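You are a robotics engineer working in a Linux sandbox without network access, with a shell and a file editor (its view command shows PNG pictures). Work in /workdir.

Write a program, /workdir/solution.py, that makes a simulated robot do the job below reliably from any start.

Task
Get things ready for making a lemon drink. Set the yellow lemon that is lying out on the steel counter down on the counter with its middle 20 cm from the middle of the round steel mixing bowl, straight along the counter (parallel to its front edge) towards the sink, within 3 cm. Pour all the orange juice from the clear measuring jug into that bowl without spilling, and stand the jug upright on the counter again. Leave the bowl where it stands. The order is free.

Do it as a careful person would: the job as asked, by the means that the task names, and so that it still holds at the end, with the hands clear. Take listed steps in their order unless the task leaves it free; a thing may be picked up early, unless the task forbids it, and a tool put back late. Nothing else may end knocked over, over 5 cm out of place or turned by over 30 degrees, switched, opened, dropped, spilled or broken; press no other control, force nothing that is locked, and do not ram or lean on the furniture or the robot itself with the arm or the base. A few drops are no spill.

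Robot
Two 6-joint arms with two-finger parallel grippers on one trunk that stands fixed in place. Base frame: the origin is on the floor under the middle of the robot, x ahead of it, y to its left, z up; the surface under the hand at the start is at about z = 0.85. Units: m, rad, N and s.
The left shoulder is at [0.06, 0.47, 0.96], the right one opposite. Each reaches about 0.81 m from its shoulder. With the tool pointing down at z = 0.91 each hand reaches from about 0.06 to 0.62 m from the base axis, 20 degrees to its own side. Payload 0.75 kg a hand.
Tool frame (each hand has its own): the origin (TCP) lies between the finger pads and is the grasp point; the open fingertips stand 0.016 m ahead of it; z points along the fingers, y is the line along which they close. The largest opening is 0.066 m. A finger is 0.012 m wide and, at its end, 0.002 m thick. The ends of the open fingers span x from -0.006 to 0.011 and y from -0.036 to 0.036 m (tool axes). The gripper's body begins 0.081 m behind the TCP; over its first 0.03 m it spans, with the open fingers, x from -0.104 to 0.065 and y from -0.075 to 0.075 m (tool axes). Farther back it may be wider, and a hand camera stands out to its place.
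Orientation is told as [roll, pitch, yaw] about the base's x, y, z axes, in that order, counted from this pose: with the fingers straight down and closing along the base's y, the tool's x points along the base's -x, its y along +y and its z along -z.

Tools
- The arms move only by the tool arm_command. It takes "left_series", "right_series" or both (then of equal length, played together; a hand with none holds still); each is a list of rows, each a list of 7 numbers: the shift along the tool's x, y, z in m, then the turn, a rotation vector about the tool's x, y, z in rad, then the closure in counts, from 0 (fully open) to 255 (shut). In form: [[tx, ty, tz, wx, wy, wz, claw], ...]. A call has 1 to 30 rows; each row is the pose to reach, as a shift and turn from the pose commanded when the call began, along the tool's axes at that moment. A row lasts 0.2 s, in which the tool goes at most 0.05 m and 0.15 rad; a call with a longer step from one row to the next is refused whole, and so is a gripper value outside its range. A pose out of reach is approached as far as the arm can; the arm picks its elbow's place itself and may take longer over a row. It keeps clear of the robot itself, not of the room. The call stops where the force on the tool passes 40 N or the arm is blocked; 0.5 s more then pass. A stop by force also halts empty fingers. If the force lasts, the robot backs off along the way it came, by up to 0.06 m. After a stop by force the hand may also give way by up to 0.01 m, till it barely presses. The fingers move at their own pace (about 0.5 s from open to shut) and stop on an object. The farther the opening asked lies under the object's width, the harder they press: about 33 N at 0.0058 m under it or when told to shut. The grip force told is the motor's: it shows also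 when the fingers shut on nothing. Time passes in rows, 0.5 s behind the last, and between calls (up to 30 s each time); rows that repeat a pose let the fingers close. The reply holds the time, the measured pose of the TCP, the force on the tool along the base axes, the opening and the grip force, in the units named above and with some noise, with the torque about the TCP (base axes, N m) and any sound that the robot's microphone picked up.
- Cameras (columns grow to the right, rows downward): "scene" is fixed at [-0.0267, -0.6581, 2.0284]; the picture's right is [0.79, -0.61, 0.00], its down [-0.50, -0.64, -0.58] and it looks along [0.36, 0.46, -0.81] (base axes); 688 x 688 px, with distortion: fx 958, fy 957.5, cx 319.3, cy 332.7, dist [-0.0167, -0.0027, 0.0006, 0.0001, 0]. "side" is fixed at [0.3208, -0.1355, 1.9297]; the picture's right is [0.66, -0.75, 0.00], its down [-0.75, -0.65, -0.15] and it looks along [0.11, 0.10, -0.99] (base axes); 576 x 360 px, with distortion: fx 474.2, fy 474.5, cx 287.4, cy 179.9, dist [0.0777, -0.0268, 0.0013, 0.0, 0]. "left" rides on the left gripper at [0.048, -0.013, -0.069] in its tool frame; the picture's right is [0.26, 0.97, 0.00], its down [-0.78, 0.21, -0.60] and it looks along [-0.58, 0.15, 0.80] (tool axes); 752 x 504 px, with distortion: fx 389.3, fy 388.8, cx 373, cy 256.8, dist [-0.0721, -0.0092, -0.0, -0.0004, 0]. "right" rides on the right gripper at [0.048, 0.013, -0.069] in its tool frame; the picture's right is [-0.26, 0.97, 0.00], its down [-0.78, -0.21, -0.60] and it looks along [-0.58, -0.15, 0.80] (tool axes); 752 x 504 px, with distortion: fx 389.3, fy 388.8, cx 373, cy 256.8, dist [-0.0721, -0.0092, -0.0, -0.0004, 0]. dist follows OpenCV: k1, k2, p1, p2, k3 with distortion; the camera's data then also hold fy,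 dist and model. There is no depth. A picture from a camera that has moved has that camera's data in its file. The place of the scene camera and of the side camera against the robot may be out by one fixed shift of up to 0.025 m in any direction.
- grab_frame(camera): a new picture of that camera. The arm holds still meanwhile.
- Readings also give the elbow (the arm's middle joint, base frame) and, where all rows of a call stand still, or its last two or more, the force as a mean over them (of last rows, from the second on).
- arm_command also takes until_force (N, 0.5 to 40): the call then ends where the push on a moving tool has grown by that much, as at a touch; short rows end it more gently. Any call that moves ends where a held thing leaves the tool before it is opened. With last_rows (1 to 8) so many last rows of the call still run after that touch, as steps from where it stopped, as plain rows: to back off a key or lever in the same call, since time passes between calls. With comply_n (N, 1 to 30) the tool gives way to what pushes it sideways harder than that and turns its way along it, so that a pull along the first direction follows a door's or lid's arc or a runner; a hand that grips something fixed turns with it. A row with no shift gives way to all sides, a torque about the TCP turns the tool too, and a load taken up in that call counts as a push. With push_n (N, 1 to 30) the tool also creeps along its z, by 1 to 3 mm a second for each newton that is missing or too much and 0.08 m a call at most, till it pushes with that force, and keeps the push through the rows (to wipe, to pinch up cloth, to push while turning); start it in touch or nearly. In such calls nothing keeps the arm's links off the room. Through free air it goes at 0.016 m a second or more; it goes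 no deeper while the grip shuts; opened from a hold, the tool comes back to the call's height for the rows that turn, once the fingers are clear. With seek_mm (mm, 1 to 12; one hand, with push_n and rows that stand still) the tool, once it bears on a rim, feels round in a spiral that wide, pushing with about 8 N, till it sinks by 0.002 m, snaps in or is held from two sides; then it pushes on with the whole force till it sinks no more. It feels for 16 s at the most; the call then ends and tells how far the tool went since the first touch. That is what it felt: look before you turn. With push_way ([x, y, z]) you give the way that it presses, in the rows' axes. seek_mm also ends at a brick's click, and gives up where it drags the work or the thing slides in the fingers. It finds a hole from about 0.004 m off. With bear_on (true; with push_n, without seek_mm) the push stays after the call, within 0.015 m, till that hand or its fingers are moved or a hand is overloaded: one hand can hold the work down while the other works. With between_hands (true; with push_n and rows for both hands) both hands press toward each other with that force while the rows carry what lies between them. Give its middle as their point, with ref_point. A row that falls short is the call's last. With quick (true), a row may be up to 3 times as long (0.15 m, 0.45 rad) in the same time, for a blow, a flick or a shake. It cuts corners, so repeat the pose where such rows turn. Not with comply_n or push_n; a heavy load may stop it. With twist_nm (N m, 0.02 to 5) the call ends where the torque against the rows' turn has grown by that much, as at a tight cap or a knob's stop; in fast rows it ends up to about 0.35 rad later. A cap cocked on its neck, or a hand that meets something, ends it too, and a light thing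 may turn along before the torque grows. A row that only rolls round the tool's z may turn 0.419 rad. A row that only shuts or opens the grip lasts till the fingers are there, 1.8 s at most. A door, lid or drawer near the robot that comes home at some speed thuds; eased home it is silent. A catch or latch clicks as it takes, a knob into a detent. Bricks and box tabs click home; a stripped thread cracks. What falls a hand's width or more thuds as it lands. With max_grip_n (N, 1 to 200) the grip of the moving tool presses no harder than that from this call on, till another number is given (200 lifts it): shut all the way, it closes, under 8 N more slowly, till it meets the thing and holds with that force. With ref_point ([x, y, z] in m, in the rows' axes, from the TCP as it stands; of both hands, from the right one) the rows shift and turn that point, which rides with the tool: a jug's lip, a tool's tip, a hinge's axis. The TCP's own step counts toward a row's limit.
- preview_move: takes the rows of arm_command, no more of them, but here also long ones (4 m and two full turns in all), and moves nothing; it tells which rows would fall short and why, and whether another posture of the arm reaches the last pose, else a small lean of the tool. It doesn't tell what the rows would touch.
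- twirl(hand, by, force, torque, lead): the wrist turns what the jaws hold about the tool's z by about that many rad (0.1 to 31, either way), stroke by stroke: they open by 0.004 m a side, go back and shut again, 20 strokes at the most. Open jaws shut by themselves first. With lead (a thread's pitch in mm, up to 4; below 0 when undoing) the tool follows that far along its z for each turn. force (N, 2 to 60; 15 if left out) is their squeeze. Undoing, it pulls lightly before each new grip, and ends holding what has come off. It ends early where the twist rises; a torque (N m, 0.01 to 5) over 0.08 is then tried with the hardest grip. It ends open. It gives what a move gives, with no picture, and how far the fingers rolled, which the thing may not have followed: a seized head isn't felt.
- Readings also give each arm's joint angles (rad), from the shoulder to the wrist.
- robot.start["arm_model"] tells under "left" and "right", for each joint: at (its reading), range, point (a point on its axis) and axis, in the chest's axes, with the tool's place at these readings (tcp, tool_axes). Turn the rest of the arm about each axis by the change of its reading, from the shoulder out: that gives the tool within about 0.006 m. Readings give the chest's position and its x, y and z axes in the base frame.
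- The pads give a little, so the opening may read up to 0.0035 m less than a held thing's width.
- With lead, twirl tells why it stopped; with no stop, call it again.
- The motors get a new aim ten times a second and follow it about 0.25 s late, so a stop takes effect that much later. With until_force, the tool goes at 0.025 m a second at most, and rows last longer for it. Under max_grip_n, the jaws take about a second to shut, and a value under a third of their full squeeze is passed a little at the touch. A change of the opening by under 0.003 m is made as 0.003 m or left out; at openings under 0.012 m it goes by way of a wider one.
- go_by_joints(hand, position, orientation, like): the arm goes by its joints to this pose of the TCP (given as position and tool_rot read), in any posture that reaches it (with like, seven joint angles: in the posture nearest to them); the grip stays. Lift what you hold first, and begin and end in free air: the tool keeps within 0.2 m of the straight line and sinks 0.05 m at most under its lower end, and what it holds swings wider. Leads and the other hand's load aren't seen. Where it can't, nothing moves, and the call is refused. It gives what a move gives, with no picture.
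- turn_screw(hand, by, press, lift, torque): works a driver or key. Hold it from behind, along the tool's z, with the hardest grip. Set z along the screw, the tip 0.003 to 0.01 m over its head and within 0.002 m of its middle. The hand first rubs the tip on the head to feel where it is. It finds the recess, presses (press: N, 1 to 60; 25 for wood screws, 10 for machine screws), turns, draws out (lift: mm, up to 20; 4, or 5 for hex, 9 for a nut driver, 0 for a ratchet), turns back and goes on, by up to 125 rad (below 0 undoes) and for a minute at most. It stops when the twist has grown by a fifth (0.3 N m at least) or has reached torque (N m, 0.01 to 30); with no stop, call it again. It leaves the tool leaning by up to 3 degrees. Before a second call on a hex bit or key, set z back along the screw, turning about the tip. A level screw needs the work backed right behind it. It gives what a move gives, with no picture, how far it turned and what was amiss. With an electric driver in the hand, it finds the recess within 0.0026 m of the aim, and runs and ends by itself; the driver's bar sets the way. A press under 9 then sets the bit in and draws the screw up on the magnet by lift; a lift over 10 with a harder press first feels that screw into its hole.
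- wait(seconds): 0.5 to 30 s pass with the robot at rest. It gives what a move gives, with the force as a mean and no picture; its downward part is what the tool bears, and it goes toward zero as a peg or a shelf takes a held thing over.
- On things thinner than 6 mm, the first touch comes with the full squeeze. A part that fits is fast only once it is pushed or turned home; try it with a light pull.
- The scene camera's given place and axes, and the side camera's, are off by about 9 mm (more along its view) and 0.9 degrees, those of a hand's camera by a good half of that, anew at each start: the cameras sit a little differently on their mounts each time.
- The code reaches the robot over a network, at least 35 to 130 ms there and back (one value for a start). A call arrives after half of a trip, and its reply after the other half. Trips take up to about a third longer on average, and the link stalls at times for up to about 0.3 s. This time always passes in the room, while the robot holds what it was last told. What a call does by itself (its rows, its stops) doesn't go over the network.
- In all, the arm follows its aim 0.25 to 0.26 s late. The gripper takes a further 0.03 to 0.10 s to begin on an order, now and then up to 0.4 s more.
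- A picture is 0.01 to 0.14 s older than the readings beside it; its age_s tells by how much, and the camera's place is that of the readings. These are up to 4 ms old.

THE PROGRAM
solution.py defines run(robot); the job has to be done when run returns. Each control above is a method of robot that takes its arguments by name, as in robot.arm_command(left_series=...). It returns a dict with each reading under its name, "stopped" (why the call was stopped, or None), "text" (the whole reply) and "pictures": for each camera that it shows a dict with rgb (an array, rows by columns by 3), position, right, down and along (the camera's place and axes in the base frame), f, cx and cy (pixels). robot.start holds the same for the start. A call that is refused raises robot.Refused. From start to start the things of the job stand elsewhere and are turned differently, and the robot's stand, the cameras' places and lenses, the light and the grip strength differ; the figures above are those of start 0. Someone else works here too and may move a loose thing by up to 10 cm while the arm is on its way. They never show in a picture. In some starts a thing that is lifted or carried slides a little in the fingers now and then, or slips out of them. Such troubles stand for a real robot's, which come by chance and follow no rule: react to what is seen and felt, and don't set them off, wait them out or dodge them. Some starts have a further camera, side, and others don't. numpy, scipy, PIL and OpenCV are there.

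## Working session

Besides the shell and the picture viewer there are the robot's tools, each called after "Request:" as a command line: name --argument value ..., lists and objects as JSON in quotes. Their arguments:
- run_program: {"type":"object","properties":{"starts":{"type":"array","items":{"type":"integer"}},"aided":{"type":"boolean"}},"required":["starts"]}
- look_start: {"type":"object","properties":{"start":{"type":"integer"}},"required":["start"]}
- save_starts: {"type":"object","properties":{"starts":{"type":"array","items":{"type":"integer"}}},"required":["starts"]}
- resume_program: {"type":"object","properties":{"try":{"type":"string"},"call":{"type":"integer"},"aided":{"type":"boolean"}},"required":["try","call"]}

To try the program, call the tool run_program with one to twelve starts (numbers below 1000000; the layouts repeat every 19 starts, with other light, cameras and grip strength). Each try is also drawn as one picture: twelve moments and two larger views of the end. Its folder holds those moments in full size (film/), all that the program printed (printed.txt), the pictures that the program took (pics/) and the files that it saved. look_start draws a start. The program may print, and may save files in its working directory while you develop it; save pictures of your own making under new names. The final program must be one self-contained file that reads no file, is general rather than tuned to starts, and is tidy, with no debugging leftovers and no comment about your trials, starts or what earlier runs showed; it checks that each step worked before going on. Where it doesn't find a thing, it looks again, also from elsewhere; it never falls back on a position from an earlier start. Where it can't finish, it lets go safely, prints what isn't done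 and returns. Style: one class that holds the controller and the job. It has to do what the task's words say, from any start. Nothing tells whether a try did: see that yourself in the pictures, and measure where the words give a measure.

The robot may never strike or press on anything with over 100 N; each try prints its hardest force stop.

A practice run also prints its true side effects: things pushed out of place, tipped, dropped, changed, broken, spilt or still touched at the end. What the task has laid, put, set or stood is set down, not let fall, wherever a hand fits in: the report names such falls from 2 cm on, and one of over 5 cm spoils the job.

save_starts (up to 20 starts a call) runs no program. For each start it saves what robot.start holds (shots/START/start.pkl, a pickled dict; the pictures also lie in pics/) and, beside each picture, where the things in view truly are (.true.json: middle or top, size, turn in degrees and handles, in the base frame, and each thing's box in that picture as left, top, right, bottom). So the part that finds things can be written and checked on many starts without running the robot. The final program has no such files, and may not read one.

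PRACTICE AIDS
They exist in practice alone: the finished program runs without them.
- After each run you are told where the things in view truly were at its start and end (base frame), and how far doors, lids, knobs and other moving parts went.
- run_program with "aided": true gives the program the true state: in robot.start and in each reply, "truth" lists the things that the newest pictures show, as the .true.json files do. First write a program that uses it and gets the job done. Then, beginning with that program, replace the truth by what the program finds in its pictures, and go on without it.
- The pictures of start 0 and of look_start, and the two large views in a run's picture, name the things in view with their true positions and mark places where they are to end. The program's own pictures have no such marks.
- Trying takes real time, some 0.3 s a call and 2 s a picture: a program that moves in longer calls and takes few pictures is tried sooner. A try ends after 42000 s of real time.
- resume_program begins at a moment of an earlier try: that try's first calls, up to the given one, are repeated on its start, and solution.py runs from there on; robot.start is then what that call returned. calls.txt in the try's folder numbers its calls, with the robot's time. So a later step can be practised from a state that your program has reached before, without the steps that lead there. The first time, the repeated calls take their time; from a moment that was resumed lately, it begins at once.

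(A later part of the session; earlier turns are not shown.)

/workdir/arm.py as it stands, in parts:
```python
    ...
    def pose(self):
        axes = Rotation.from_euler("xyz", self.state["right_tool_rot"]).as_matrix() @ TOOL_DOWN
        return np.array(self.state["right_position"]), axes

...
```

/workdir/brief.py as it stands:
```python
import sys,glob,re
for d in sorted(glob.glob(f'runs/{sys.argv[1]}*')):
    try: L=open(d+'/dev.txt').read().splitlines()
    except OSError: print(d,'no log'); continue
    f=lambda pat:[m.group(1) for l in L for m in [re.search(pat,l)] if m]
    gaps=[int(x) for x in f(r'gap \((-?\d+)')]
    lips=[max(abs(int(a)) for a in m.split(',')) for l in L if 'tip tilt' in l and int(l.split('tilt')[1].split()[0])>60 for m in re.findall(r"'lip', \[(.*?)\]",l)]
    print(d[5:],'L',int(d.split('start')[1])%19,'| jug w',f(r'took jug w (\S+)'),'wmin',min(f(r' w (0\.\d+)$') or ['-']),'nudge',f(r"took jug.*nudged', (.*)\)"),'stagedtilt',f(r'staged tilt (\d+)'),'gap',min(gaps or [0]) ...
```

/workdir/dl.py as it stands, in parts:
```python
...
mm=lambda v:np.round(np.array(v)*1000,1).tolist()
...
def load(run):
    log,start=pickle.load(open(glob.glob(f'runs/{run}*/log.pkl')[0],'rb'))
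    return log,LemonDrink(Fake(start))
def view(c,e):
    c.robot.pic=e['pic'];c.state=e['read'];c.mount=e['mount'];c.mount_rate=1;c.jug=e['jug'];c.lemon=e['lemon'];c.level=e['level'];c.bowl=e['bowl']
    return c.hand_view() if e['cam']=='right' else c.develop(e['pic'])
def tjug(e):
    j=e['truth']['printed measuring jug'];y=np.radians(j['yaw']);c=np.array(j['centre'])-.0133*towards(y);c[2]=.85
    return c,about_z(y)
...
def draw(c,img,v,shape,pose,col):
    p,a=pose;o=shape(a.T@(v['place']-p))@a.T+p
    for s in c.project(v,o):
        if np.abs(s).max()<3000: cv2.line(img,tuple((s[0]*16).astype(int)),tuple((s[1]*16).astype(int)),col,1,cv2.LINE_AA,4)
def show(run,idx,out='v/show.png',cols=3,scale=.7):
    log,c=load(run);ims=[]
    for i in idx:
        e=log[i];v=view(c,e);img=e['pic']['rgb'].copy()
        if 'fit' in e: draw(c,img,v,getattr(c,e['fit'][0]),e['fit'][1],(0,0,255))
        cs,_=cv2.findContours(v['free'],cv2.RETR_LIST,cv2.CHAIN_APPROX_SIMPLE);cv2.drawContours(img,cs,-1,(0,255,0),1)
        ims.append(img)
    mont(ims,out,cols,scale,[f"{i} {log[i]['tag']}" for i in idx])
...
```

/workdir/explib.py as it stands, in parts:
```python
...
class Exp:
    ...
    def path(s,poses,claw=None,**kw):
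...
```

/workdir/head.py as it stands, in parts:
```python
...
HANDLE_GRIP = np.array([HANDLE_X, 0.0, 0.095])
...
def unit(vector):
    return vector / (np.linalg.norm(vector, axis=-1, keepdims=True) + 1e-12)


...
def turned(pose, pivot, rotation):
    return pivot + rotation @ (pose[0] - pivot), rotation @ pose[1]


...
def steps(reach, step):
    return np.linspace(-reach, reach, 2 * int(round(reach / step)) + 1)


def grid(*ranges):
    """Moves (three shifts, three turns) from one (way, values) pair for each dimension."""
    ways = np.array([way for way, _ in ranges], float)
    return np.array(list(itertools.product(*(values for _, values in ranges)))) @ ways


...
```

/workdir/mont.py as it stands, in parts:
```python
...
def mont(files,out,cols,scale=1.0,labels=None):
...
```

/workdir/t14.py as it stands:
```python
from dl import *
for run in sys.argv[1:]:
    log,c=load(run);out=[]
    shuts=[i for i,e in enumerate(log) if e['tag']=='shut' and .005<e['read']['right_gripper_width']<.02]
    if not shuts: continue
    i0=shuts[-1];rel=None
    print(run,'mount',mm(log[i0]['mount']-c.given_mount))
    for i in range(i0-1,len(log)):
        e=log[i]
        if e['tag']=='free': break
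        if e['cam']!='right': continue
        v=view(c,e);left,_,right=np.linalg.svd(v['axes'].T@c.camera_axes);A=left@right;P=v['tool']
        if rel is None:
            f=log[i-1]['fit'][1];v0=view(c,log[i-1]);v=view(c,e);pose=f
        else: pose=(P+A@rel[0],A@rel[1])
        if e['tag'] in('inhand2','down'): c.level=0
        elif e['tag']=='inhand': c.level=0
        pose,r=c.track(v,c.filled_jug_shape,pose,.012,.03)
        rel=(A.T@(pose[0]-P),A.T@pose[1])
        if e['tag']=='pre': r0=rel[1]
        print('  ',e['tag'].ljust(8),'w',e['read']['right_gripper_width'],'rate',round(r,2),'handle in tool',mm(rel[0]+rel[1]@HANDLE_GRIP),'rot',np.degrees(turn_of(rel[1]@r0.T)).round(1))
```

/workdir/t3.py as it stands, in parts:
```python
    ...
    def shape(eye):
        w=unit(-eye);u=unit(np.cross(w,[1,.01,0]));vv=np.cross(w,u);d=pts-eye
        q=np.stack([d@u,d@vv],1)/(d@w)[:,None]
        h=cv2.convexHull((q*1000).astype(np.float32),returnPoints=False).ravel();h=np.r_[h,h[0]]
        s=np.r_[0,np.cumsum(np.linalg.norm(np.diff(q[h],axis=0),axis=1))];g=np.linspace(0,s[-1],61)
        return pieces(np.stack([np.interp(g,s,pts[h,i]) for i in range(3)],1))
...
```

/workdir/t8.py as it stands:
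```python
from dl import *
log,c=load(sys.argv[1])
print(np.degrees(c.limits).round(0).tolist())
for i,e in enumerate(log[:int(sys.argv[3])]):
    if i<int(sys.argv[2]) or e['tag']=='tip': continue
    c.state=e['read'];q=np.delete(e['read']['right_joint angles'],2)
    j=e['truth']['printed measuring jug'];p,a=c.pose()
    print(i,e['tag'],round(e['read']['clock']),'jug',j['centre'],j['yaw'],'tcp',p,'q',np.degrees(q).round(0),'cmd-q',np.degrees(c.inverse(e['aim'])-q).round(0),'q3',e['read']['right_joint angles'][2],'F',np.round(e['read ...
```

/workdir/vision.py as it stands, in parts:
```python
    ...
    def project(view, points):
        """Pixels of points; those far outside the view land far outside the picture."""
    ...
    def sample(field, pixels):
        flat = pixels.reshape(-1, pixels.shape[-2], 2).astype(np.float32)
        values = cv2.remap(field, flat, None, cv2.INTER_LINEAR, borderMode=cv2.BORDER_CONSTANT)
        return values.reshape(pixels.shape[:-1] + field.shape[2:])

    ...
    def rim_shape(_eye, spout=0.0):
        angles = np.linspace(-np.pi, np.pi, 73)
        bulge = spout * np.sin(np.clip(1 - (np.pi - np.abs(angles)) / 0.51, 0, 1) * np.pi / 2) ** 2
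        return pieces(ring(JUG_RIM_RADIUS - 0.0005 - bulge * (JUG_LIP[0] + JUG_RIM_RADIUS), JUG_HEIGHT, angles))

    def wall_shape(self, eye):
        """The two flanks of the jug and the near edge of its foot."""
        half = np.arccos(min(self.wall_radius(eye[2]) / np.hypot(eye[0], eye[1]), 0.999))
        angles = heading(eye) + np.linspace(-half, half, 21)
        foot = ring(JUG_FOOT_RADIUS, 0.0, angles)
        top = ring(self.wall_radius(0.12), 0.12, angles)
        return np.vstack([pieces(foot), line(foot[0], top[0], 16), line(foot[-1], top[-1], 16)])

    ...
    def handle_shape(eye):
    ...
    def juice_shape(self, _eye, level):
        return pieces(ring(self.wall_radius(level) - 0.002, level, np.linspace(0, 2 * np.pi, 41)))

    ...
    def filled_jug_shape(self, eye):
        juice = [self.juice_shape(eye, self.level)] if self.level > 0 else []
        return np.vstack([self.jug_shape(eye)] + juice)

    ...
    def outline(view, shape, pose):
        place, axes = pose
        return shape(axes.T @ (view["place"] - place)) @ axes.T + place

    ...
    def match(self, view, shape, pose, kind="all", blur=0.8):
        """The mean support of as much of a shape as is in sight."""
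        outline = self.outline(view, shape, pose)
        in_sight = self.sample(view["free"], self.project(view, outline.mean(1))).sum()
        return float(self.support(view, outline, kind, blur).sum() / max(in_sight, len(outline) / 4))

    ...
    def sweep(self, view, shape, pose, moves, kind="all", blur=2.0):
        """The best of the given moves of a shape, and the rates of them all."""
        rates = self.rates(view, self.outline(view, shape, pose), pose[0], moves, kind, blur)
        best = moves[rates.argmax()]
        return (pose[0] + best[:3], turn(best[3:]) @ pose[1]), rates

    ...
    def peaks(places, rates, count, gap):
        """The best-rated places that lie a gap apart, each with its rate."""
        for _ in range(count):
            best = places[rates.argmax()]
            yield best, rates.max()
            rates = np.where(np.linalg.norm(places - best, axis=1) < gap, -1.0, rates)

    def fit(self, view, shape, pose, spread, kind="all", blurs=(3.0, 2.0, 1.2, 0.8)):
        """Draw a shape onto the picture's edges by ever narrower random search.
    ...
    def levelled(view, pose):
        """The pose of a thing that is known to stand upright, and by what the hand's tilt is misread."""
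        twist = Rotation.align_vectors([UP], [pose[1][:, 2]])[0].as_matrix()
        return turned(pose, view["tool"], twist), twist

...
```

```bash
cd /workdir; python3 brief.py 016; python3 brief.py 017; for d in runs/01[67]*; do echo $d; cat $d/w.txt | tr ' ' '\n' | awk -F: '$2<20' | tr '\n' ' '; echo; done; python3 t14.py 016_start39 016_start56 017_start39 017_start56
```

```text
016_start39 L 1 | jug w ['0.0091'] wmin 0.0061 nudge ['[1, 1, 1], 0'] stagedtilt ['12'] gap 48 lip 39 downtilt ['4'] | rates 0.33 - | lem [] [] [] []
016_start56 L 18 | jug w ['0.0099'] wmin 0.0091 nudge ['[12, -3, 1], -4'] stagedtilt ['7'] gap 36 lip 43 downtilt ['6'] | rates 0.27 - | lem [] [] [] []
017_start39 L 1 | jug w ['0.008'] wmin 0.0076 nudge ['[7, 0, 0], 0'] stagedtilt ['12'] gap 56 lip 42 downtilt ['5'] | rates 0.32 - | lem [] [] [] []
017_start56 L 18 | jug w [] wmin - nudge [] stagedtilt [] gap 0 lip 0 downtilt [] | rates 0.34 - | lem [] [] ['FAILED pour_juice'] []
runs/016_start39
37:9.1 40:8.7 41:8.7 45:8.7 48:8.4 52:8.4 54:8.4 56:6.5 59:6.5 61:6.5 63:6.1 65:6.1 67:6.1 70:6.1 72:6.1 74:6.1 79:6.1 80:6.1 81:6.1 82:6.1 83:6.1 85:6.1 87:6.1 89:6.1 90:6.1 96:5.7 99:5.3 103:5.3 105:5.7 106:5.7 118:0.0 
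runs/016_start56
36:9.9 39:9.6 40:9.6 44:9.6 47:9.6 51:9.6 53:9.6 56:9.6 58:9.6 60:9.6 62:9.4 64:9.4 67:9.1 69:9.1 71:9.1 73:9.1 74:9.1 80:9.1 80:9.1 81:9.1 82:9.1 84:9.1 86:9.1 88:9.1 89:9.1 91:9.1 97:9.1 100:9.1 103:9.1 105:9.9 106:9.4 118:0.0 
runs/017_start39
33:8.0 36:8.0 37:8.0 41:8.0 44:8.0 48:8.0 50:8.0 52:8.0 55:8.0 57:8.0 59:8.0 61:7.6 63:7.6 66:7.6 68:7.6 70:7.6 76:7.6 76:7.6 77:7.6 78:7.6 78:7.6 79:7.6 81:7.6 83:7.6 85:7.6 86:7.6 88:6.1 94:6.1 97:4.9 100:4.2 103:4.6 104:4.6 116:0.0 
runs/017_start56
41:0.0 
016_start39 mount [1.5, 9.2, -4.5]
   pre      w 0.027 rate 0.38 handle in tool [0.7, -1.3, 4.2] rot [0. 0. 0.]
   shut     w 0.0091 rate 0.36 handle in tool [1.6, -1.5, 7.8] rot [ 0.5  0.1 -0.5]
   inhand   w 0.0084 rate 0.28 handle in tool [3.9, 1.1, 9.0] rot [0.4 0.6 1. ]
   inhand2  w 0.0061 rate 0.38 handle in tool [4.3, -0.8, -1.3] rot [0.3 1.  0.6]
   down     w 0.0057 rate 0.33 handle in tool [6.0, -0.7, -4.1] rot [2.2 1.5 0.4]
016_start56 mount [-0.8, 3.2, -6.1]
   pre      w 0.027 rate 0.33 handle in tool [-0.4, 0.4, 7.7] rot [0. 0. 0.]
   shut     w 0.0099 rate 0.35 handle in tool [-1.3, 0.3, 9.9] rot [ 0.3 -0.6 -0.1]
   inhand   w 0.0096 rate 0.39 handle in tool [-2.7, -0.2, 11.3] rot [-0.3 -1.2  1.5]
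   inhand2  w 0.0091 rate 0.3 handle in tool [-3.7, -1.6, 6.4] rot [ 0.4 -1.3 -0. ]
   down     w 0.0094 rate 0.32 handle in tool [-7.3, -1.1, 6.5] rot [ 1.8 -1.9 -2.6]
017_start39 mount [1.5, 9.2, -4.5]
   pre      w 0.027 rate 0.36 handle in tool [1.0, -0.8, -6.3] rot [0. 0. 0.]
   shut     w 0.008 rate 0.36 handle in tool [-0.6, 1.5, -6.5] rot [0.4 0.5 0.5]
   inhand   w 0.008 rate 0.27 handle in tool [-3.8, 1.2, 0.4] rot [-1.4 -0.1  2.5]
   inhand2  w 0.0061 rate 0.36 handle in tool [0.2, -0.5, -5.0] rot [-2.3 -0.3  4.1]
   down     w 0.0046 rate 0.18 handle in tool [1.9, -4.6, -9.3] rot [-1.8  0.4  1.4]
```

```bash
cd /workdir; cat runs/017_start56/dev.txt runs/016_start56/dev.txt | cut -c1-200 | head -24; sed -n 12,27p runs/017_start56/calls.txt | tr '\n' ';'; python3 t8.py 017_start56 2 9;  python3 t8.py 016_start56 2 9; python3 dl.py 017_start56 2 3 4 5 6 7
```

```text
[5]   track bowl_shape #0 rate 0.43 shift [-32, -11, -18] rot [-2.7  3.1 -1.2]
[5] bowl [0.471 0.165 0.85 ] mount [-1, 3, -6] 0.53 shifts {'scene': [-18, 5, 0], 'side': [-11, 4, 0]} ('err', [6, -5])
[12]   jug_in #1 match 0.47 juice 0.46
[12] jug [ 0.378 -0.385  0.848] 94 level 0.0295 ('err', [4, -3, -1], 1)
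[16]   track filled_jug_shape #2 rate 0.41 shift [-14, -19, -9] rot [-1.8  2.5 -2.6]
[22]   track filled_jug_shape #3 rate 0.37 shift [7, -5, 6] rot [ 0.2 -1.7 -1.6]
[26]   track filled_jug_shape #4 rate 0.34 shift [1, 4, 0] rot [-0.  -0.5 -0.4]
[29]   track filled_jug_shape #5 rate 0.36 shift [1, 1, 0] rot [-0.1 -0.8 -0.9]
[35] FAILED pour_juice
[39]   free [([0.304, -0.05, 0.878], -90.0, 0), ([0.384, -0.368, 0.922], 93.0, 0)]
[6]   track bowl_shape #0 rate 0.41 shift [-32, -10, -18] rot [-2.7  3.2 -1.7]
[6] bowl [0.472 0.165 0.85 ] mount [-1, 3, -6] 0.53 shifts {'scene': [-17, 5, 0], 'side': [-10, 4, 0]} ('err', [7, -5])
[12]   jug_in #1 match 0.47 juice 0.47
[12] jug [ 0.378 -0.385  0.848] 94 level 0.0295 ('err', [3, -3, -1], 1)
[18]   track filled_jug_shape #2 rate 0.41 shift [-14, -19, -9] rot [-1.9  3.2 -1.8]
[23]   track filled_jug_shape #3 rate 0.28 shift [13, -8, 7] rot [ 0.8 -1.4 -0.2]
[28]   track filled_jug_shape #4 rate 0.31 shift [17, -1, -7] rot [1.5 0.1 0.3]
[32]   track filled_jug_shape #5 rate 0.27 shift [-7, 10, 4] rot [ 0.5  0.1 -1.4]
[35]   pre-shut jug [10, -4, 0] -5 handle in read tool [8, 16, -1]
[36] took jug w 0.0099 q [-104.   39.  129.] dip 25 twist [ 1.9 -3.2  0. ] ('nudged', [12, -3, 1], -4)
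[47]    staged tilt 7 read 1 centre true-read [-10, 11, 3] gap (63, 'lipz', 195, 'lip', [-103, -117]) trail [1, 2, 15] F 19 w 0.0096
[47] tip span 0.574 bowl [0.472 0.165 0.85 ]
[56]    tip tilt 53 read 50 centre true-read [-15, 9, -10] gap (39, 'lipz', 96, 'lip', [-37, -3]) trail [1, -4, 19] F 28 w 0.0096
[62]    tip tilt 76 read 74 centre true-read [-19, 10, -11] gap (36, 'lipz', 42, 'lip', [-43, -3]) trail [0, -4, 10] F 5 w 0.0094
12 22.1 s grab_frame;13 25.3 s arm_command;14 26.1 s arm_command;15 26.1 s grab_frame;16 28.8 s arm_command;17 28.9 s grab_frame;18 31.5 s arm_command;19 32.2 s arm_command;20 33.0 s arm_command;21 33.8 s arm_command;22 34.9 s arm_command;23 36.1 s arm_command;24 38.0 s arm_command;25 39.4 s arm_command;26 39.5 s grab_frame;27 41.2 s arm_command;[[-175.0, 175.0], [-104.0, 70.0], [2.0, 178.0], [-175.0, 175.0], [-105.0, 126.0], [-175.0, 175.0]]
2 view 16 jug [0.374, -0.369, 0.922] 93.0 tcp [ 0.238 -0.348  1.053] q [ 61. -45. 134. -31.  72.  62.] cmd-q [ 0. -1.  0. -0. -0.  1.] q3 0.0 F [4. 6. 6.]
3 view 22 jug [0.374, -0.369, 0.922] 93.0 tcp [ 0.299 -0.304  0.989] q [ 66. -26. 147. -68.  54. 103.] cmd-q [-0. -0.  0.  1. -0. -1.] q3 0.0 F [-1.  4.  4.]
4 view 26 jug [0.374, -0.369, 0.922] 93.0 tcp [ 0.351 -0.31   0.965] q [ 51. -17. 145. -78.  41. 108.] cmd-q [-0.  0. -1.  0. -1. -0.] q3 0.0 F [-9. -6. -2.]
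5 view 29 jug [0.374, -0.369, 0.922] 93.0 tcp [ 0.374 -0.305  0.952] q [ 47. -12. 143. -85.  37. 113.] cmd-q [-0.  0. -0. -0. -0.  1.] q3 0.0 F [-9. -6.  1.]
6 free 39 jug [0.384, -0.368, 0.922] 93.0 tcp [ 0.32  -0.304  0.995] q [ 60. -24. 145. -70.  50. 101.] cmd-q [ 0. -0. -0.  1.  0. -1.] q3 0.0 F [ 7.  8. -3.]
[[-175.0, 175.0], [-104.0, 70.0], [2.0, 178.0], [-175.0, 175.0], [-105.0, 126.0], [-175.0, 175.0]]
2 view 18 jug [0.374, -0.369, 0.922] 93.0 tcp [ 0.238 -0.348  1.053] q [ 61. -45. 134. -31.  72.  62.] cmd-q [ 0. -1.  0. -0. -0.  1.] q3 0.0 F [4. 6. 6.]
3 view 23 jug [0.374, -0.369, 0.922] 93.0 tcp [ 0.281 -0.305  0.992] q [ 75. -27. 151. -74.  62. 114.] cmd-q [-0. -0.  0.  0. -1. -0.] q3 0.0 F [-2.  2.  7.]
4 view 28 jug [0.374, -0.369, 0.922] 93.0 tcp [ 0.339 -0.315  0.97 ] q [ 55. -19. 151. -88.  45. 118.] cmd-q [ 0.  1. -1. -0.  0.  1.] q3 0.0 F [-5. -9. -1.]
5 view 32 jug [0.381, -0.373, 0.922] 89.0 tcp [ 0.378 -0.315  0.957] q [  46.  -12.  148. -101.   39.  127.] cmd-q [-0.  1. -0. -0.  0.  1.] q3 0.0 F [-8. -6.  1.]
6 pre 35 jug [0.385, -0.373, 0.922] 88.0 tcp [ 0.393 -0.308  0.952] q [  45.   -8.  145. -103.   39.  129.] cmd-q [ 0.  0. -0.  0. -0.  1.] q3 0.0 F [-11.  -5.   3.]
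7 shut 36 jug [0.387, -0.372, 0.923] 89.0 tcp [ 0.394 -0.308  0.952] q [  45.   -8.  145. -104.   39.  129.] cmd-q [ 0.  0. -0.  0.  0.  1.] q3 0.0 F [-8. -3.  3.]
8 staged 47 jug [0.273, 0.07, 1.106] 165.0 tcp [0.203 0.073 1.127] q [ 74.   5.  93.  14.  19. -16.] cmd-q [-0. -1. -1.  2. -0. -3.] q3 0.0 F [ -6. -16.  -9.]Traceback (most recent call last):
  File "/workdir/dl.py", line 33, in <module>
    show(sys.argv[1],[int(a) for a in sys.argv[2:]])
    ~~~~^^^^^^^^^^^^^^^^^^^^^^^^^^^^^^^^^^^^^^^^^^^^
  File "/workdir/dl.py", line 27, in show
    e=log[i];v=view(c,e);img=e['pic']['rgb'].copy()
      ~~~^^^
IndexError: list index out of range
```

View /workdir/runs/017_start56/film.png

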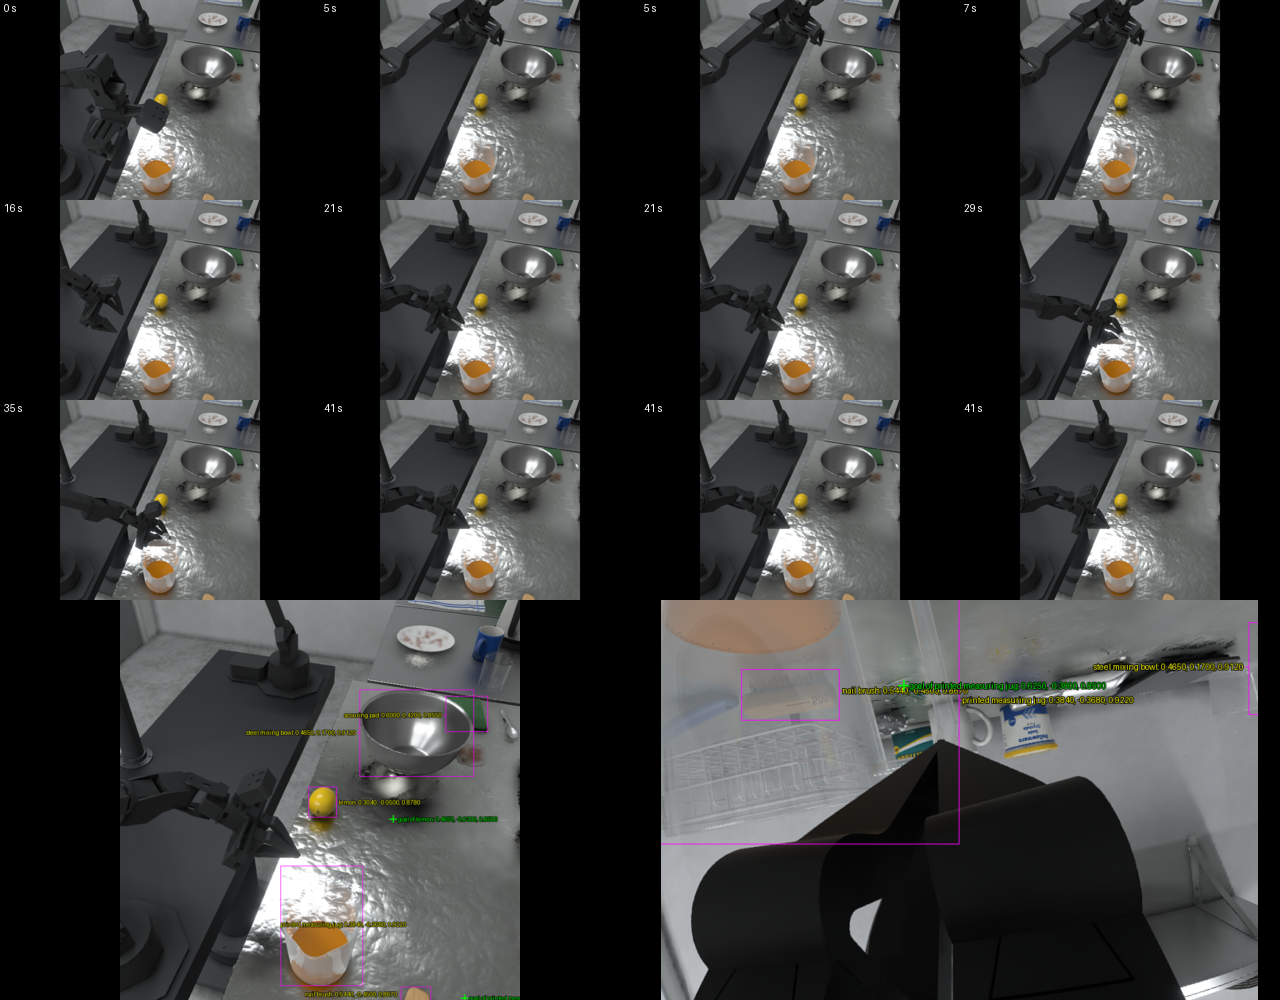

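```bash
cd /workdir; python3 -c "
from dl import *
show('016_start56',[2,3,4,5],cols=2,scale=1.0)"
```

```text
(no output)
```

View /workdir/v/show.png

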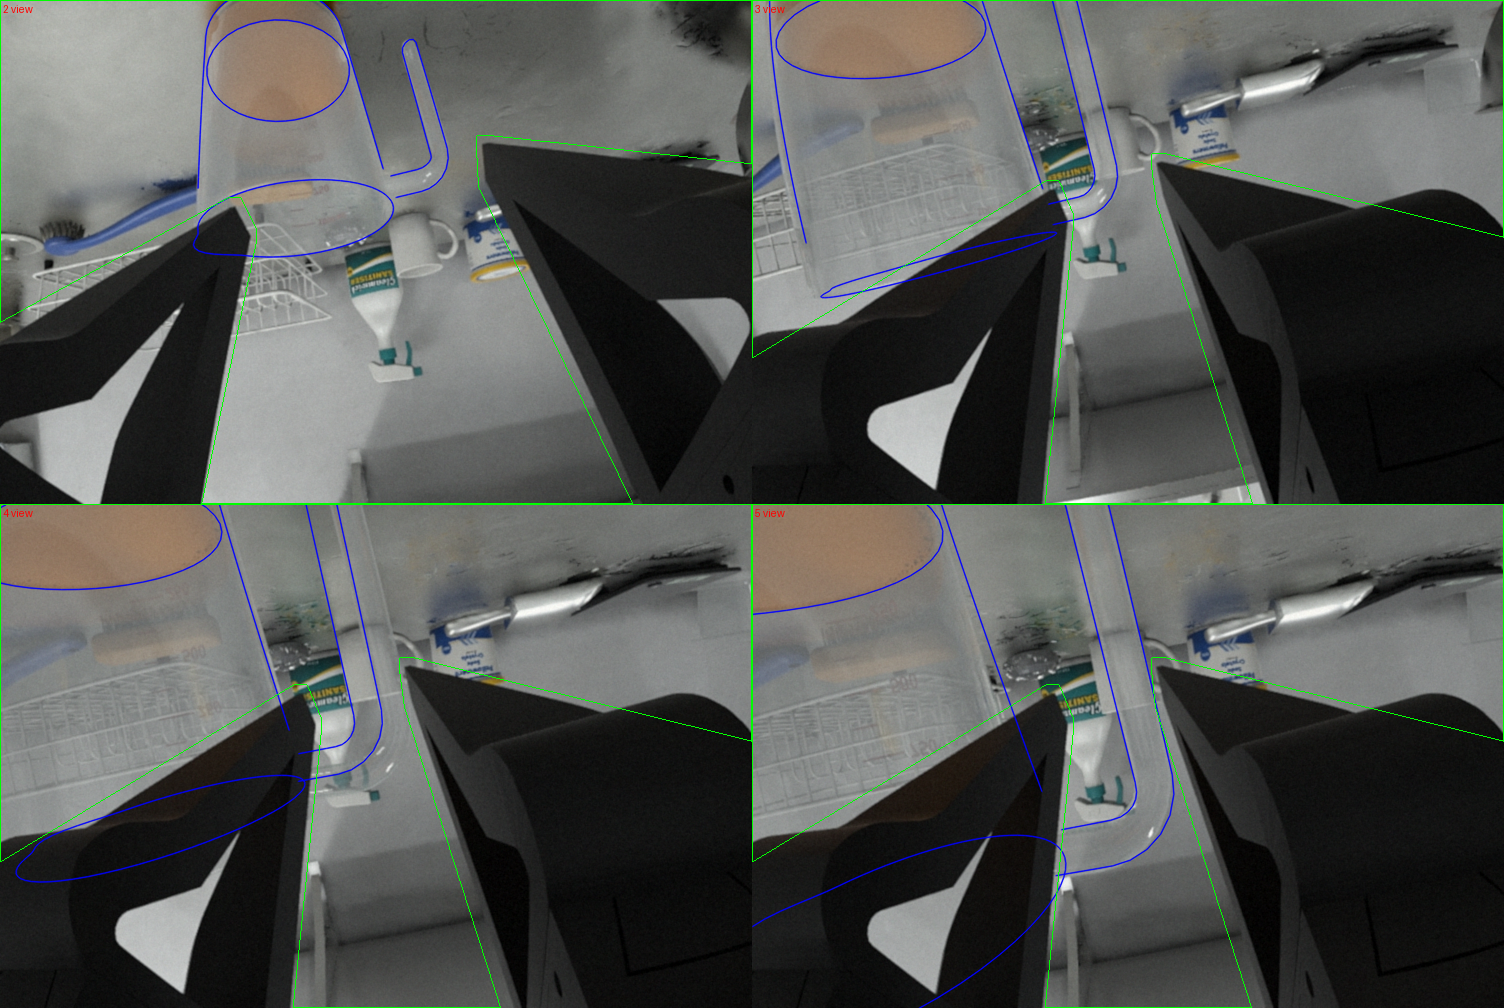

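```bash
cd /workdir; cat > t17.py <<'EOF'
from dl import *
import os,time
cases=[]
for run in sorted(glob.glob('runs/01[0-7]_start*')):
    if not os.path.exists(run+'/log.pkl'): continue
    try: log,c=load(run[5:])
    except Exception as ex: print(run,ex); continue
    twist=None;k=0
    for i,e in enumerate(log):
        if e['tag']!='view' or e.get('fit',('',))[0]!='filled_jug_shape': continue
        v=view(c,e)
        if e['read']['right_gripper_width']>.06: twist=c.levelled(v,e['fit'][1])[1];k=0;exp=e['jug']
        else: k+=1;exp=turned(e['jug'],v['tool'],twist.T)
        cases.append(dict(run=run[5:],i=i,k=k,exp=exp,fit=e['fit'][1]))
pickle.dump(cases,open('v/cases.pkl','wb'));print(len(cases))
EOF
python3 t17.py
cat > t18.py <<'EOF'
from dl import *
cases=pickle.load(open('v/cases.pkl','rb'));part=int(sys.argv[1]);out={};cur=None
H=lambda p:p[0]+p[1]@HANDLE_GRIP
for n,q in enumerate(cases):
    if n%2!=part or q['k']==0: continue
    if cur!=q['run']: log,c=load(q['run']);cur=q['run']
    v=view(c,log[q['i']]);rng=np.random.default_rng(0);F=[]
    for t in range(14):
        base=q['fit'] if t%2 else q['exp']
        p,r=c.fit(v,c.filled_jug_shape,(base[0]+rng.normal(0,.006,3)*(t>1),base[1]),[.003]*3+[.02]*3)
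        F.append((c.match(v,c.filled_jug_shape,p),p))
    r,p=max(F,key=lambda f:f[0]);r0=c.match(v,c.filled_jug_shape,q['fit']);out[n]=(r,p)
    d=np.linalg.norm(H(p)-H(q['fit']))
    if d>.004 and r>r0: print(n,q['run'],q['i'],'k',q['k'],'rate',round(r0,2),'->',round(r,2),'d',mm(H(p)-H(q['fit'])),'from exp',mm(H(p)-H(q['exp'])),flush=True)
pickle.dump(out,open(f'v/best{part}.pkl','wb'))
EOF
export OMP_NUM_THREADS=1 OPENBLAS_NUM_THREADS=1; time (python3 t18.py 0 & python3 t18.py 1; wait)
```

```text
130
7 011_start22 3 k 1 rate 0.26 -> 0.27 d [-4.3, -1.2, -2.5] from exp [-6.7, -0.1, -10.5]
26 012_start29 4 k 2 rate 0.27 -> 0.32 d [3.7, 1.7, 0.8] from exp [12.8, 3.5, 7.5]
42 012_start33 15 k 2 rate 0.18 -> 0.23 d [-7.6, 4.7, 1.9] from exp [0.9, 25.7, 3.6]
50 014_start33 12 k 1 rate 0.41 -> 0.47 d [-6.1, 6.4, 14.1] from exp [-9.5, -11.3, -3.1]
37 012_start33 3 k 1 rate 0.37 -> 0.38 d [-3.1, -1.9, 1.9] from exp [2.6, 11.7, 2.8]
41 012_start33 14 k 1 rate 0.2 -> 0.23 d [-16.6, 0.5, 1.0] from exp [-15.2, -10.3, -12.7]
47 012_start38 5 k 3 rate 0.37 -> 0.38 d [6.8, -9.1, 6.3] from exp [5.4, -7.8, 2.0]
68 014_start52 13 k 2 rate 0.36 -> 0.44 d [-5.2, 8.3, 23.4] from exp [-3.6, 3.1, 7.6]
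67 014_start52 12 k 1 rate 0.42 -> 0.47 d [-7.4, 5.8, 8.0] from exp [-13.1, -11.4, -7.5]
69 014_start52 14 k 3 rate 0.35 -> 0.45 d [0.9, 3.9, -8.2] from exp [0.3, 2.1, -1.1]
108 015_start56 4 k 2 rate 0.3 -> 0.32 d [-8.2, 0.2, 4.0] from exp [-2.2, 5.0, -0.3]
85 015_start42 5 k 3 rate 0.34 -> 0.37 d [-0.1, 6.6, -4.3] from exp [-0.3, 4.7, -2.6]
97 015_start49 5 k 3 rate 0.41 -> 0.44 d [-0.3, -1.2, -6.8] from exp [-0.7, 1.6, -0.2]
103 015_start55 3 k 1 rate 0.3 -> 0.35 d [-12.7, 8.1, 1.7] from exp [-5.6, -0.7, -0.0]
119 016_start56 3 k 1 rate 0.28 -> 0.3 d [-26.2, 4.3, -15.7] from exp [-15.5, -5.3, -7.5]
real	6m54.001s
user	11m28.683s
sys	0m1.082s
```

```bash
cd /workdir; cat > t19.py <<'EOF'
from dl import *
cases=pickle.load(open('v/cases.pkl','rb'));best={**pickle.load(open('v/best0.pkl','rb')),**pickle.load(open('v/best1.pkl','rb'))}
ims=[];idx=[int(a) for a in sys.argv[1:]]
for n in idx:
    q=cases[n];log,c=load(q['run']);e=log[q['i']];v=view(c,e)
    img=np.clip((v['rgb']-130)*1.6+130,0,255).astype(np.uint8).copy()
    draw(c,img,v,c.filled_jug_shape,q['fit'],(0,0,255));draw(c,img,v,c.filled_jug_shape,best[n][1],(255,0,0));ims.append(img)
mont(ims,'v/show.png',3,.7,[str(n) for n in idx])
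EOF
python3 t19.py 119 120 103 47 68 50
```

```text
(no output)
```

View /workdir/v/show.png

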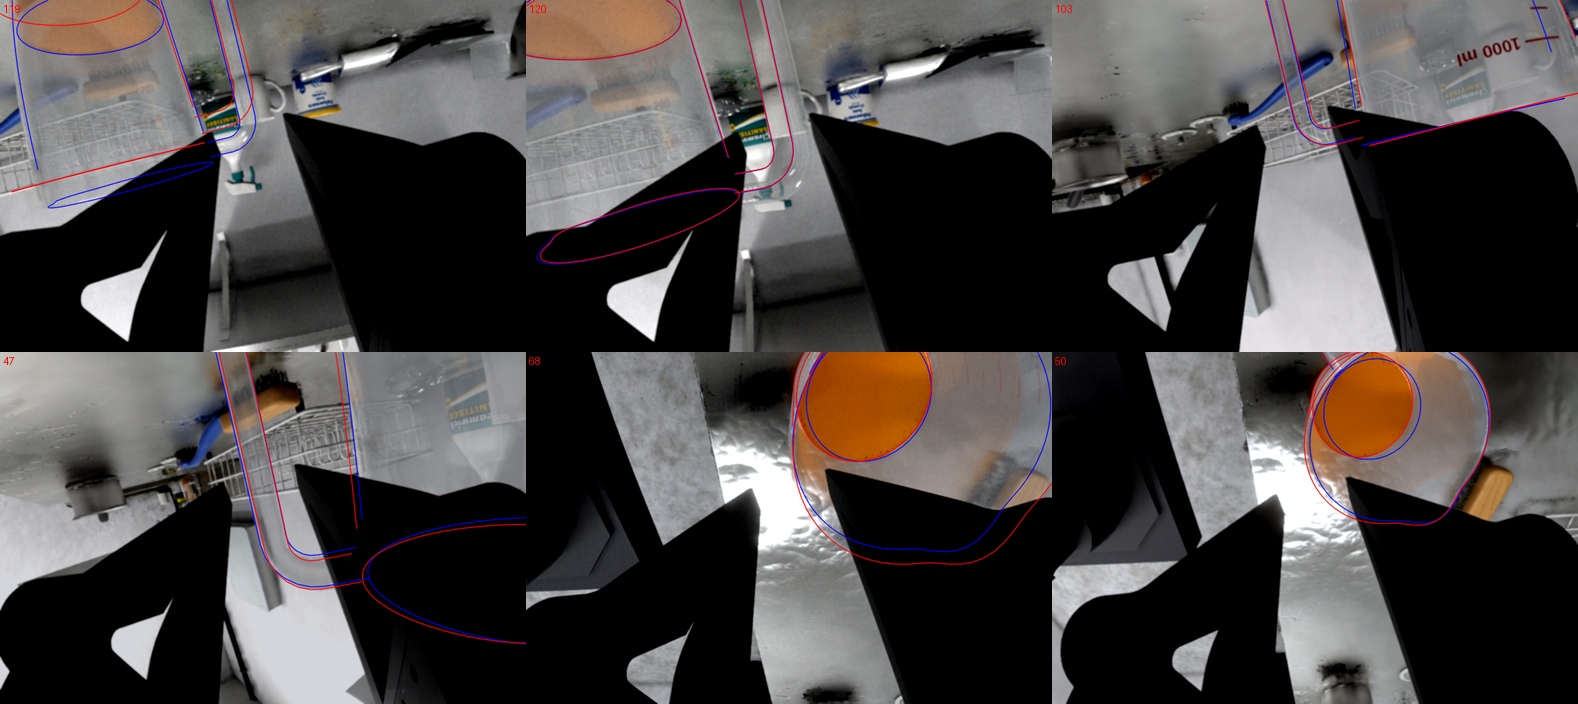

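```bash
cd /workdir; cat > seqs.py <<'EOF'
from dl import *
import os
S=[]
for run in sorted(glob.glob('runs/01[0-9]_start*')+glob.glob('runs/0[2-9][0-9]_start*')):
    if not os.path.exists(run+'/log.pkl'): continue
    log,c=load(run[5:]);cur=None
    for i,e in enumerate(log):
        isfit=e['tag']=='view' and e.get('fit',('',))[0]=='filled_jug_shape'
        if isfit and e['read']['right_gripper_width']>.06:
            v=view(c,e);jug,twist=c.levelled(v,e['fit'][1]);cur=dict(run=run[5:],jug=jug,twist=twist,level=e['level'],views=[],side=v);S.append(cur)
        elif cur and (isfit or e['tag']=='pre') and e['read']['right_gripper_width']<.03 and e['truth']:
            v=view(c,e);c.state=e['read'];v['edges']={};v.pop('hsv');v['toolaxes']=c.pose()[1]
            v['true']=tjug(e);v['old']=e.get('fit',(0,None))[1];cur['views'].append(v)
        elif e['tag']=='shut': cur=None
S=[s for s in S if len(s['views'])==4 and s['views'][3]['old'] is None]
for s in S:
    s.pop('side')
    for v in s['views']: v['rgb']=v['rgb'].astype(np.float16)
    s['rim']=bool(s['views'][0]['toolaxes'][2,2]<-.9)
pickle.dump(S,open('v/seqs.pkl','wb'));print(len(S),sum(s['rim'] for s in S))
EOF
python3 seqs.py; ls -la v/seqs.pkl; free -g | head -2
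cat > trk.py <<'EOF'
from dl import *
class T(LemonDrink):
    LAM=0.0; RIMN=False
    def __init__(s): pass
    def edges(s, view, kind, blur):
        fields = view["edges"]
        if kind not in fields:
            red, green, blue = cv2.split(view["rgb"].astype(np.float32))
            colour = (red + green) / 2 - blue
            layers = [(red + green + blue) / 3, 0.5 * colour]
            slopes = [(cv2.Sobel(layer, cv2.CV_32F, 1, 0), cv2.Sobel(layer, cv2.CV_32F, 0, 1)) for layer in layers]
            xx, yy, xy = (sum(q[i] * q[j] for q in slopes) for i, j in ((0, 0), (1, 1), (0, 1)))
            floor = 4 * np.median(xx + yy) + 12.0 ** 2
            scale = cv2.dilate(xx + yy, np.ones((3, 3))) + floor
            gx, gy = (sum(q[i] * np.hypot(*q) for q in slopes) for i in (0, 1))
            fields[kind] = np.dstack([yy - xx, -2 * xy, -gy, gx]) * (view["free"] / scale)[..., None]
        if (kind, blur) not in fields:
            fields[kind, blur] = cv2.GaussianBlur(fields[kind], (0, 0), blur)
        return fields[kind, blur]
    def parts(s, view, outline, kind, blur):
        ends = s.project(view, outline)
        way = unit(ends[..., 1, :] - ends[..., 0, :])
        edge = s.sample(s.edges(view, kind, blur), ends.mean(-2))
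        return edge[..., 0] * (way[..., 0] ** 2 - way[..., 1] ** 2) + edge[..., 1] * 2 * way[..., 0] * way[..., 1], edge[..., 2] * way[..., 0] + edge[..., 3] * way[..., 1]
    def support(s, view, outline, kind, blur):
        a, b = s.parts(view, outline, kind, blur); return a + s.LAM * b
def load_seqs(): return pickle.load(open('v/seqs.pkl','rb'))
EOF
cat > t20.py <<'EOF'
from trk import *
c=T();S=load_seqs();R={}
for s in S:
    c.level=s['level']
    for v in s['views'][:3]:
        p=v['old'];eye=p[1].T@(v['place']-p[0])
        W=c.wall_shape(eye);Hd=c.handle_shape(eye);n=(len(Hd)-5)//2;rim=c.rim_shape(eye,1.0);near=(rim[:,0,:2]@eye[:2])>.06**2
        for name,o in dict(foot=W[:20],w0=W[20:36],w1=W[36:],h0=Hd[:n],h1=Hd[n:2*n],tip=Hd[2*n:],rimnear=rim[near],rimfar=rim[~near],juice=c.juice_shape(eye,c.level)).items():
            if len(o)==0: continue
            o=o@p[1].T+p[0];ins=c.sample(v['free'],c.project(v,o.mean(1)))>0
            if ins.sum()>5:
                a,b=c.parts(v,o[ins],'all',1.2);R.setdefault((s['rim'],name),[]).append((a.mean(),b.mean(),ins.sum()))
        v['edges']={}
for k,r in sorted(R.items()):
    r=np.array(r);print(k,len(r),'n',r[:,2].mean().round(),'unsigned',np.percentile(r[:,0],[10,50,90]).round(2),'signed',np.percentile(r[:,1],[10,50,90]).round(2))
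EOF
python3 t20.py
```

```text
25 4
-rw-r--r-- 1 agent agent 265404426 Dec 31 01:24 v/seqs.pkl
               total        used        free      shared  buff/cache   available
Mem:               3           0           2           0           1           3
(False, 'h0') 63 n 24.0 unsigned [0.23 0.31 0.39] signed [-0.21  0.03  0.29]
(False, 'h1') 63 n 25.0 unsigned [0.21 0.3  0.41] signed [-0.29 -0.11  0.14]
(False, 'juice') 39 n 24.0 unsigned [0.33 0.39 0.47] signed [-0.16  0.01  0.12]
(False, 'rimfar') 27 n 16.0 unsigned [-0.01  0.15  0.41] signed [-0.16  0.06  0.29]
(False, 'rimnear') 21 n 11.0 unsigned [0.19 0.31 0.43] signed [-0.24  0.08  0.37]
(False, 'w0') 39 n 12.0 unsigned [0.07 0.26 0.43] signed [-0.37 -0.12  0.06]
(False, 'w1') 36 n 10.0 unsigned [0.2  0.34 0.47] signed [-0.3   0.12  0.45]
(True, 'foot') 12 n 15.0 unsigned [0.51 0.54 0.61] signed [-0.22  0.42  0.49]
(True, 'h1') 1 n 19.0 unsigned [0.23 0.23 0.23] signed [-0.12 -0.12 -0.12]
(True, 'juice') 12 n 31.0 unsigned [0.11 0.48 0.53] signed [0.   0.11 0.18]
(True, 'rimfar') 12 n 21.0 unsigned [0.13 0.26 0.55] signed [-0.15  0.01  0.52]
(True, 'rimnear') 12 n 9.0 unsigned [0.09 0.34 0.49] signed [-0.16 -0.04  0.27]
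(True, 'w0') 4 n 14.0 unsigned [0.35 0.43 0.5 ] signed [-0.3   0.14  0.27]
(True, 'w1') 12 n 16.0 unsigned [0.38 0.55 0.61] signed [-0.21  0.32  0.55]
```

```bash
cd /workdir; cat > trk.py <<'EOF'
from dl import *
import time
class T(LemonDrink):
    def __init__(s): pass
    def dense(s, eye):
        o = s.filled_jug_shape(eye); m = o.mean(1)
        return np.vstack([np.stack([o[:, 0], m], 1), np.stack([m, o[:, 1]], 1)])
    def visible(s, view, shape, pose):
        """The shape without the pieces that are far out of sight."""
        near = cv2.dilate(view['free'], np.ones((41, 41)))
        px = s.project(view, s.outline(view, shape, pose).mean(1))
        size = np.array(near.shape[::-1]) - 1; cl = np.clip(px, 0, size)
        keep = (s.sample(near, cl) > 0) & (np.abs(px - cl).max(1) < 70)
        return lambda eye: shape(eye)[keep]
    def cands(s, view, shape, pose, reach, spin, count):
        n = len(shape(np.ones(3))); shape = s.visible(view, shape, pose); share = len(shape(np.ones(3))) / n
        along = unit(pose[0] + pose[1] @ s.point - view['place']); right = unit(np.cross(view['axes'][1], along)); down = np.cross(along, right)
        z = np.zeros(3)
        moves = grid((np.r_[right, z], steps(reach, .0015)), (np.r_[down, z], steps(reach, .002)), (np.r_[along, z], steps(reach, .004)))
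        rates = s.sweep(view, shape, pose, moves, blur=3.0)[1] - 0.02 * (moves ** 2).sum(1) / reach ** 2
        out = []
        for shift, _ in s.peaks(moves[:, :3], rates, count, 0.005):
            p, r = s.fit(view, shape, (pose[0] + shift, pose[1]), [0.002] * 3 + [spin] * 3)
            out.append((r * share, p))
        return out
def load_seqs():
    S = pickle.load(open('v/seqs.pkl','rb'))
    return S
def prep(v): v['rgb'] = v['rgb'].astype(np.float32); v['edges'] = {}
def drop(v): v['rgb'] = v['rgb'].astype(np.float16); v['edges'] = {}
EOF
cat > t21.py <<'EOF'
from trk import *
c=T();S=load_seqs();part=int(sys.argv[1]);out={}
for n,s in enumerate(S):
    if n%2!=part: continue
    c.level=s['level'];v=s['views'][3];old=s['views'][2]['old']
    c.point=HANDLE_GRIP if not s['rim'] else old[1].T@(v['tool']-old[0])
    res=[];t=time.time()
    for k,v in enumerate(s['views']):
        prep(v);exp=turned(s['jug'],v['tool'],s['twist'].T)
        C=c.cands(v,c.dense,exp,.026,.02,12)
        o=s['views'][min(k,2)]['old'];C+=c.cands(v,c.dense,o,.008,.02,4)
        res.append(C);drop(v)
    out[n]=(c.point,res);print(n,round(time.time()-t),flush=True)
pickle.dump(out,open(f'v/cands{part}.pkl','wb'))
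EOF
export OMP_NUM_THREADS=1 OPENBLAS_NUM_THREADS=1; time (python3 t21.py 0 & python3 t21.py 1; wait) | tr '\n' ';'
```

```text
0 39;1 53;2 41;3 48;4 49;5 34;6 49;7 47;9 37;8 54;11 45;10 36;13 42;12 43;15 39;14 40;16 27;17 34;19 26;18 42;21 30;20 42;23 45;22 48;24 41;
real	9m12.300s
user	16m48.301s
sys	0m17.265s
```

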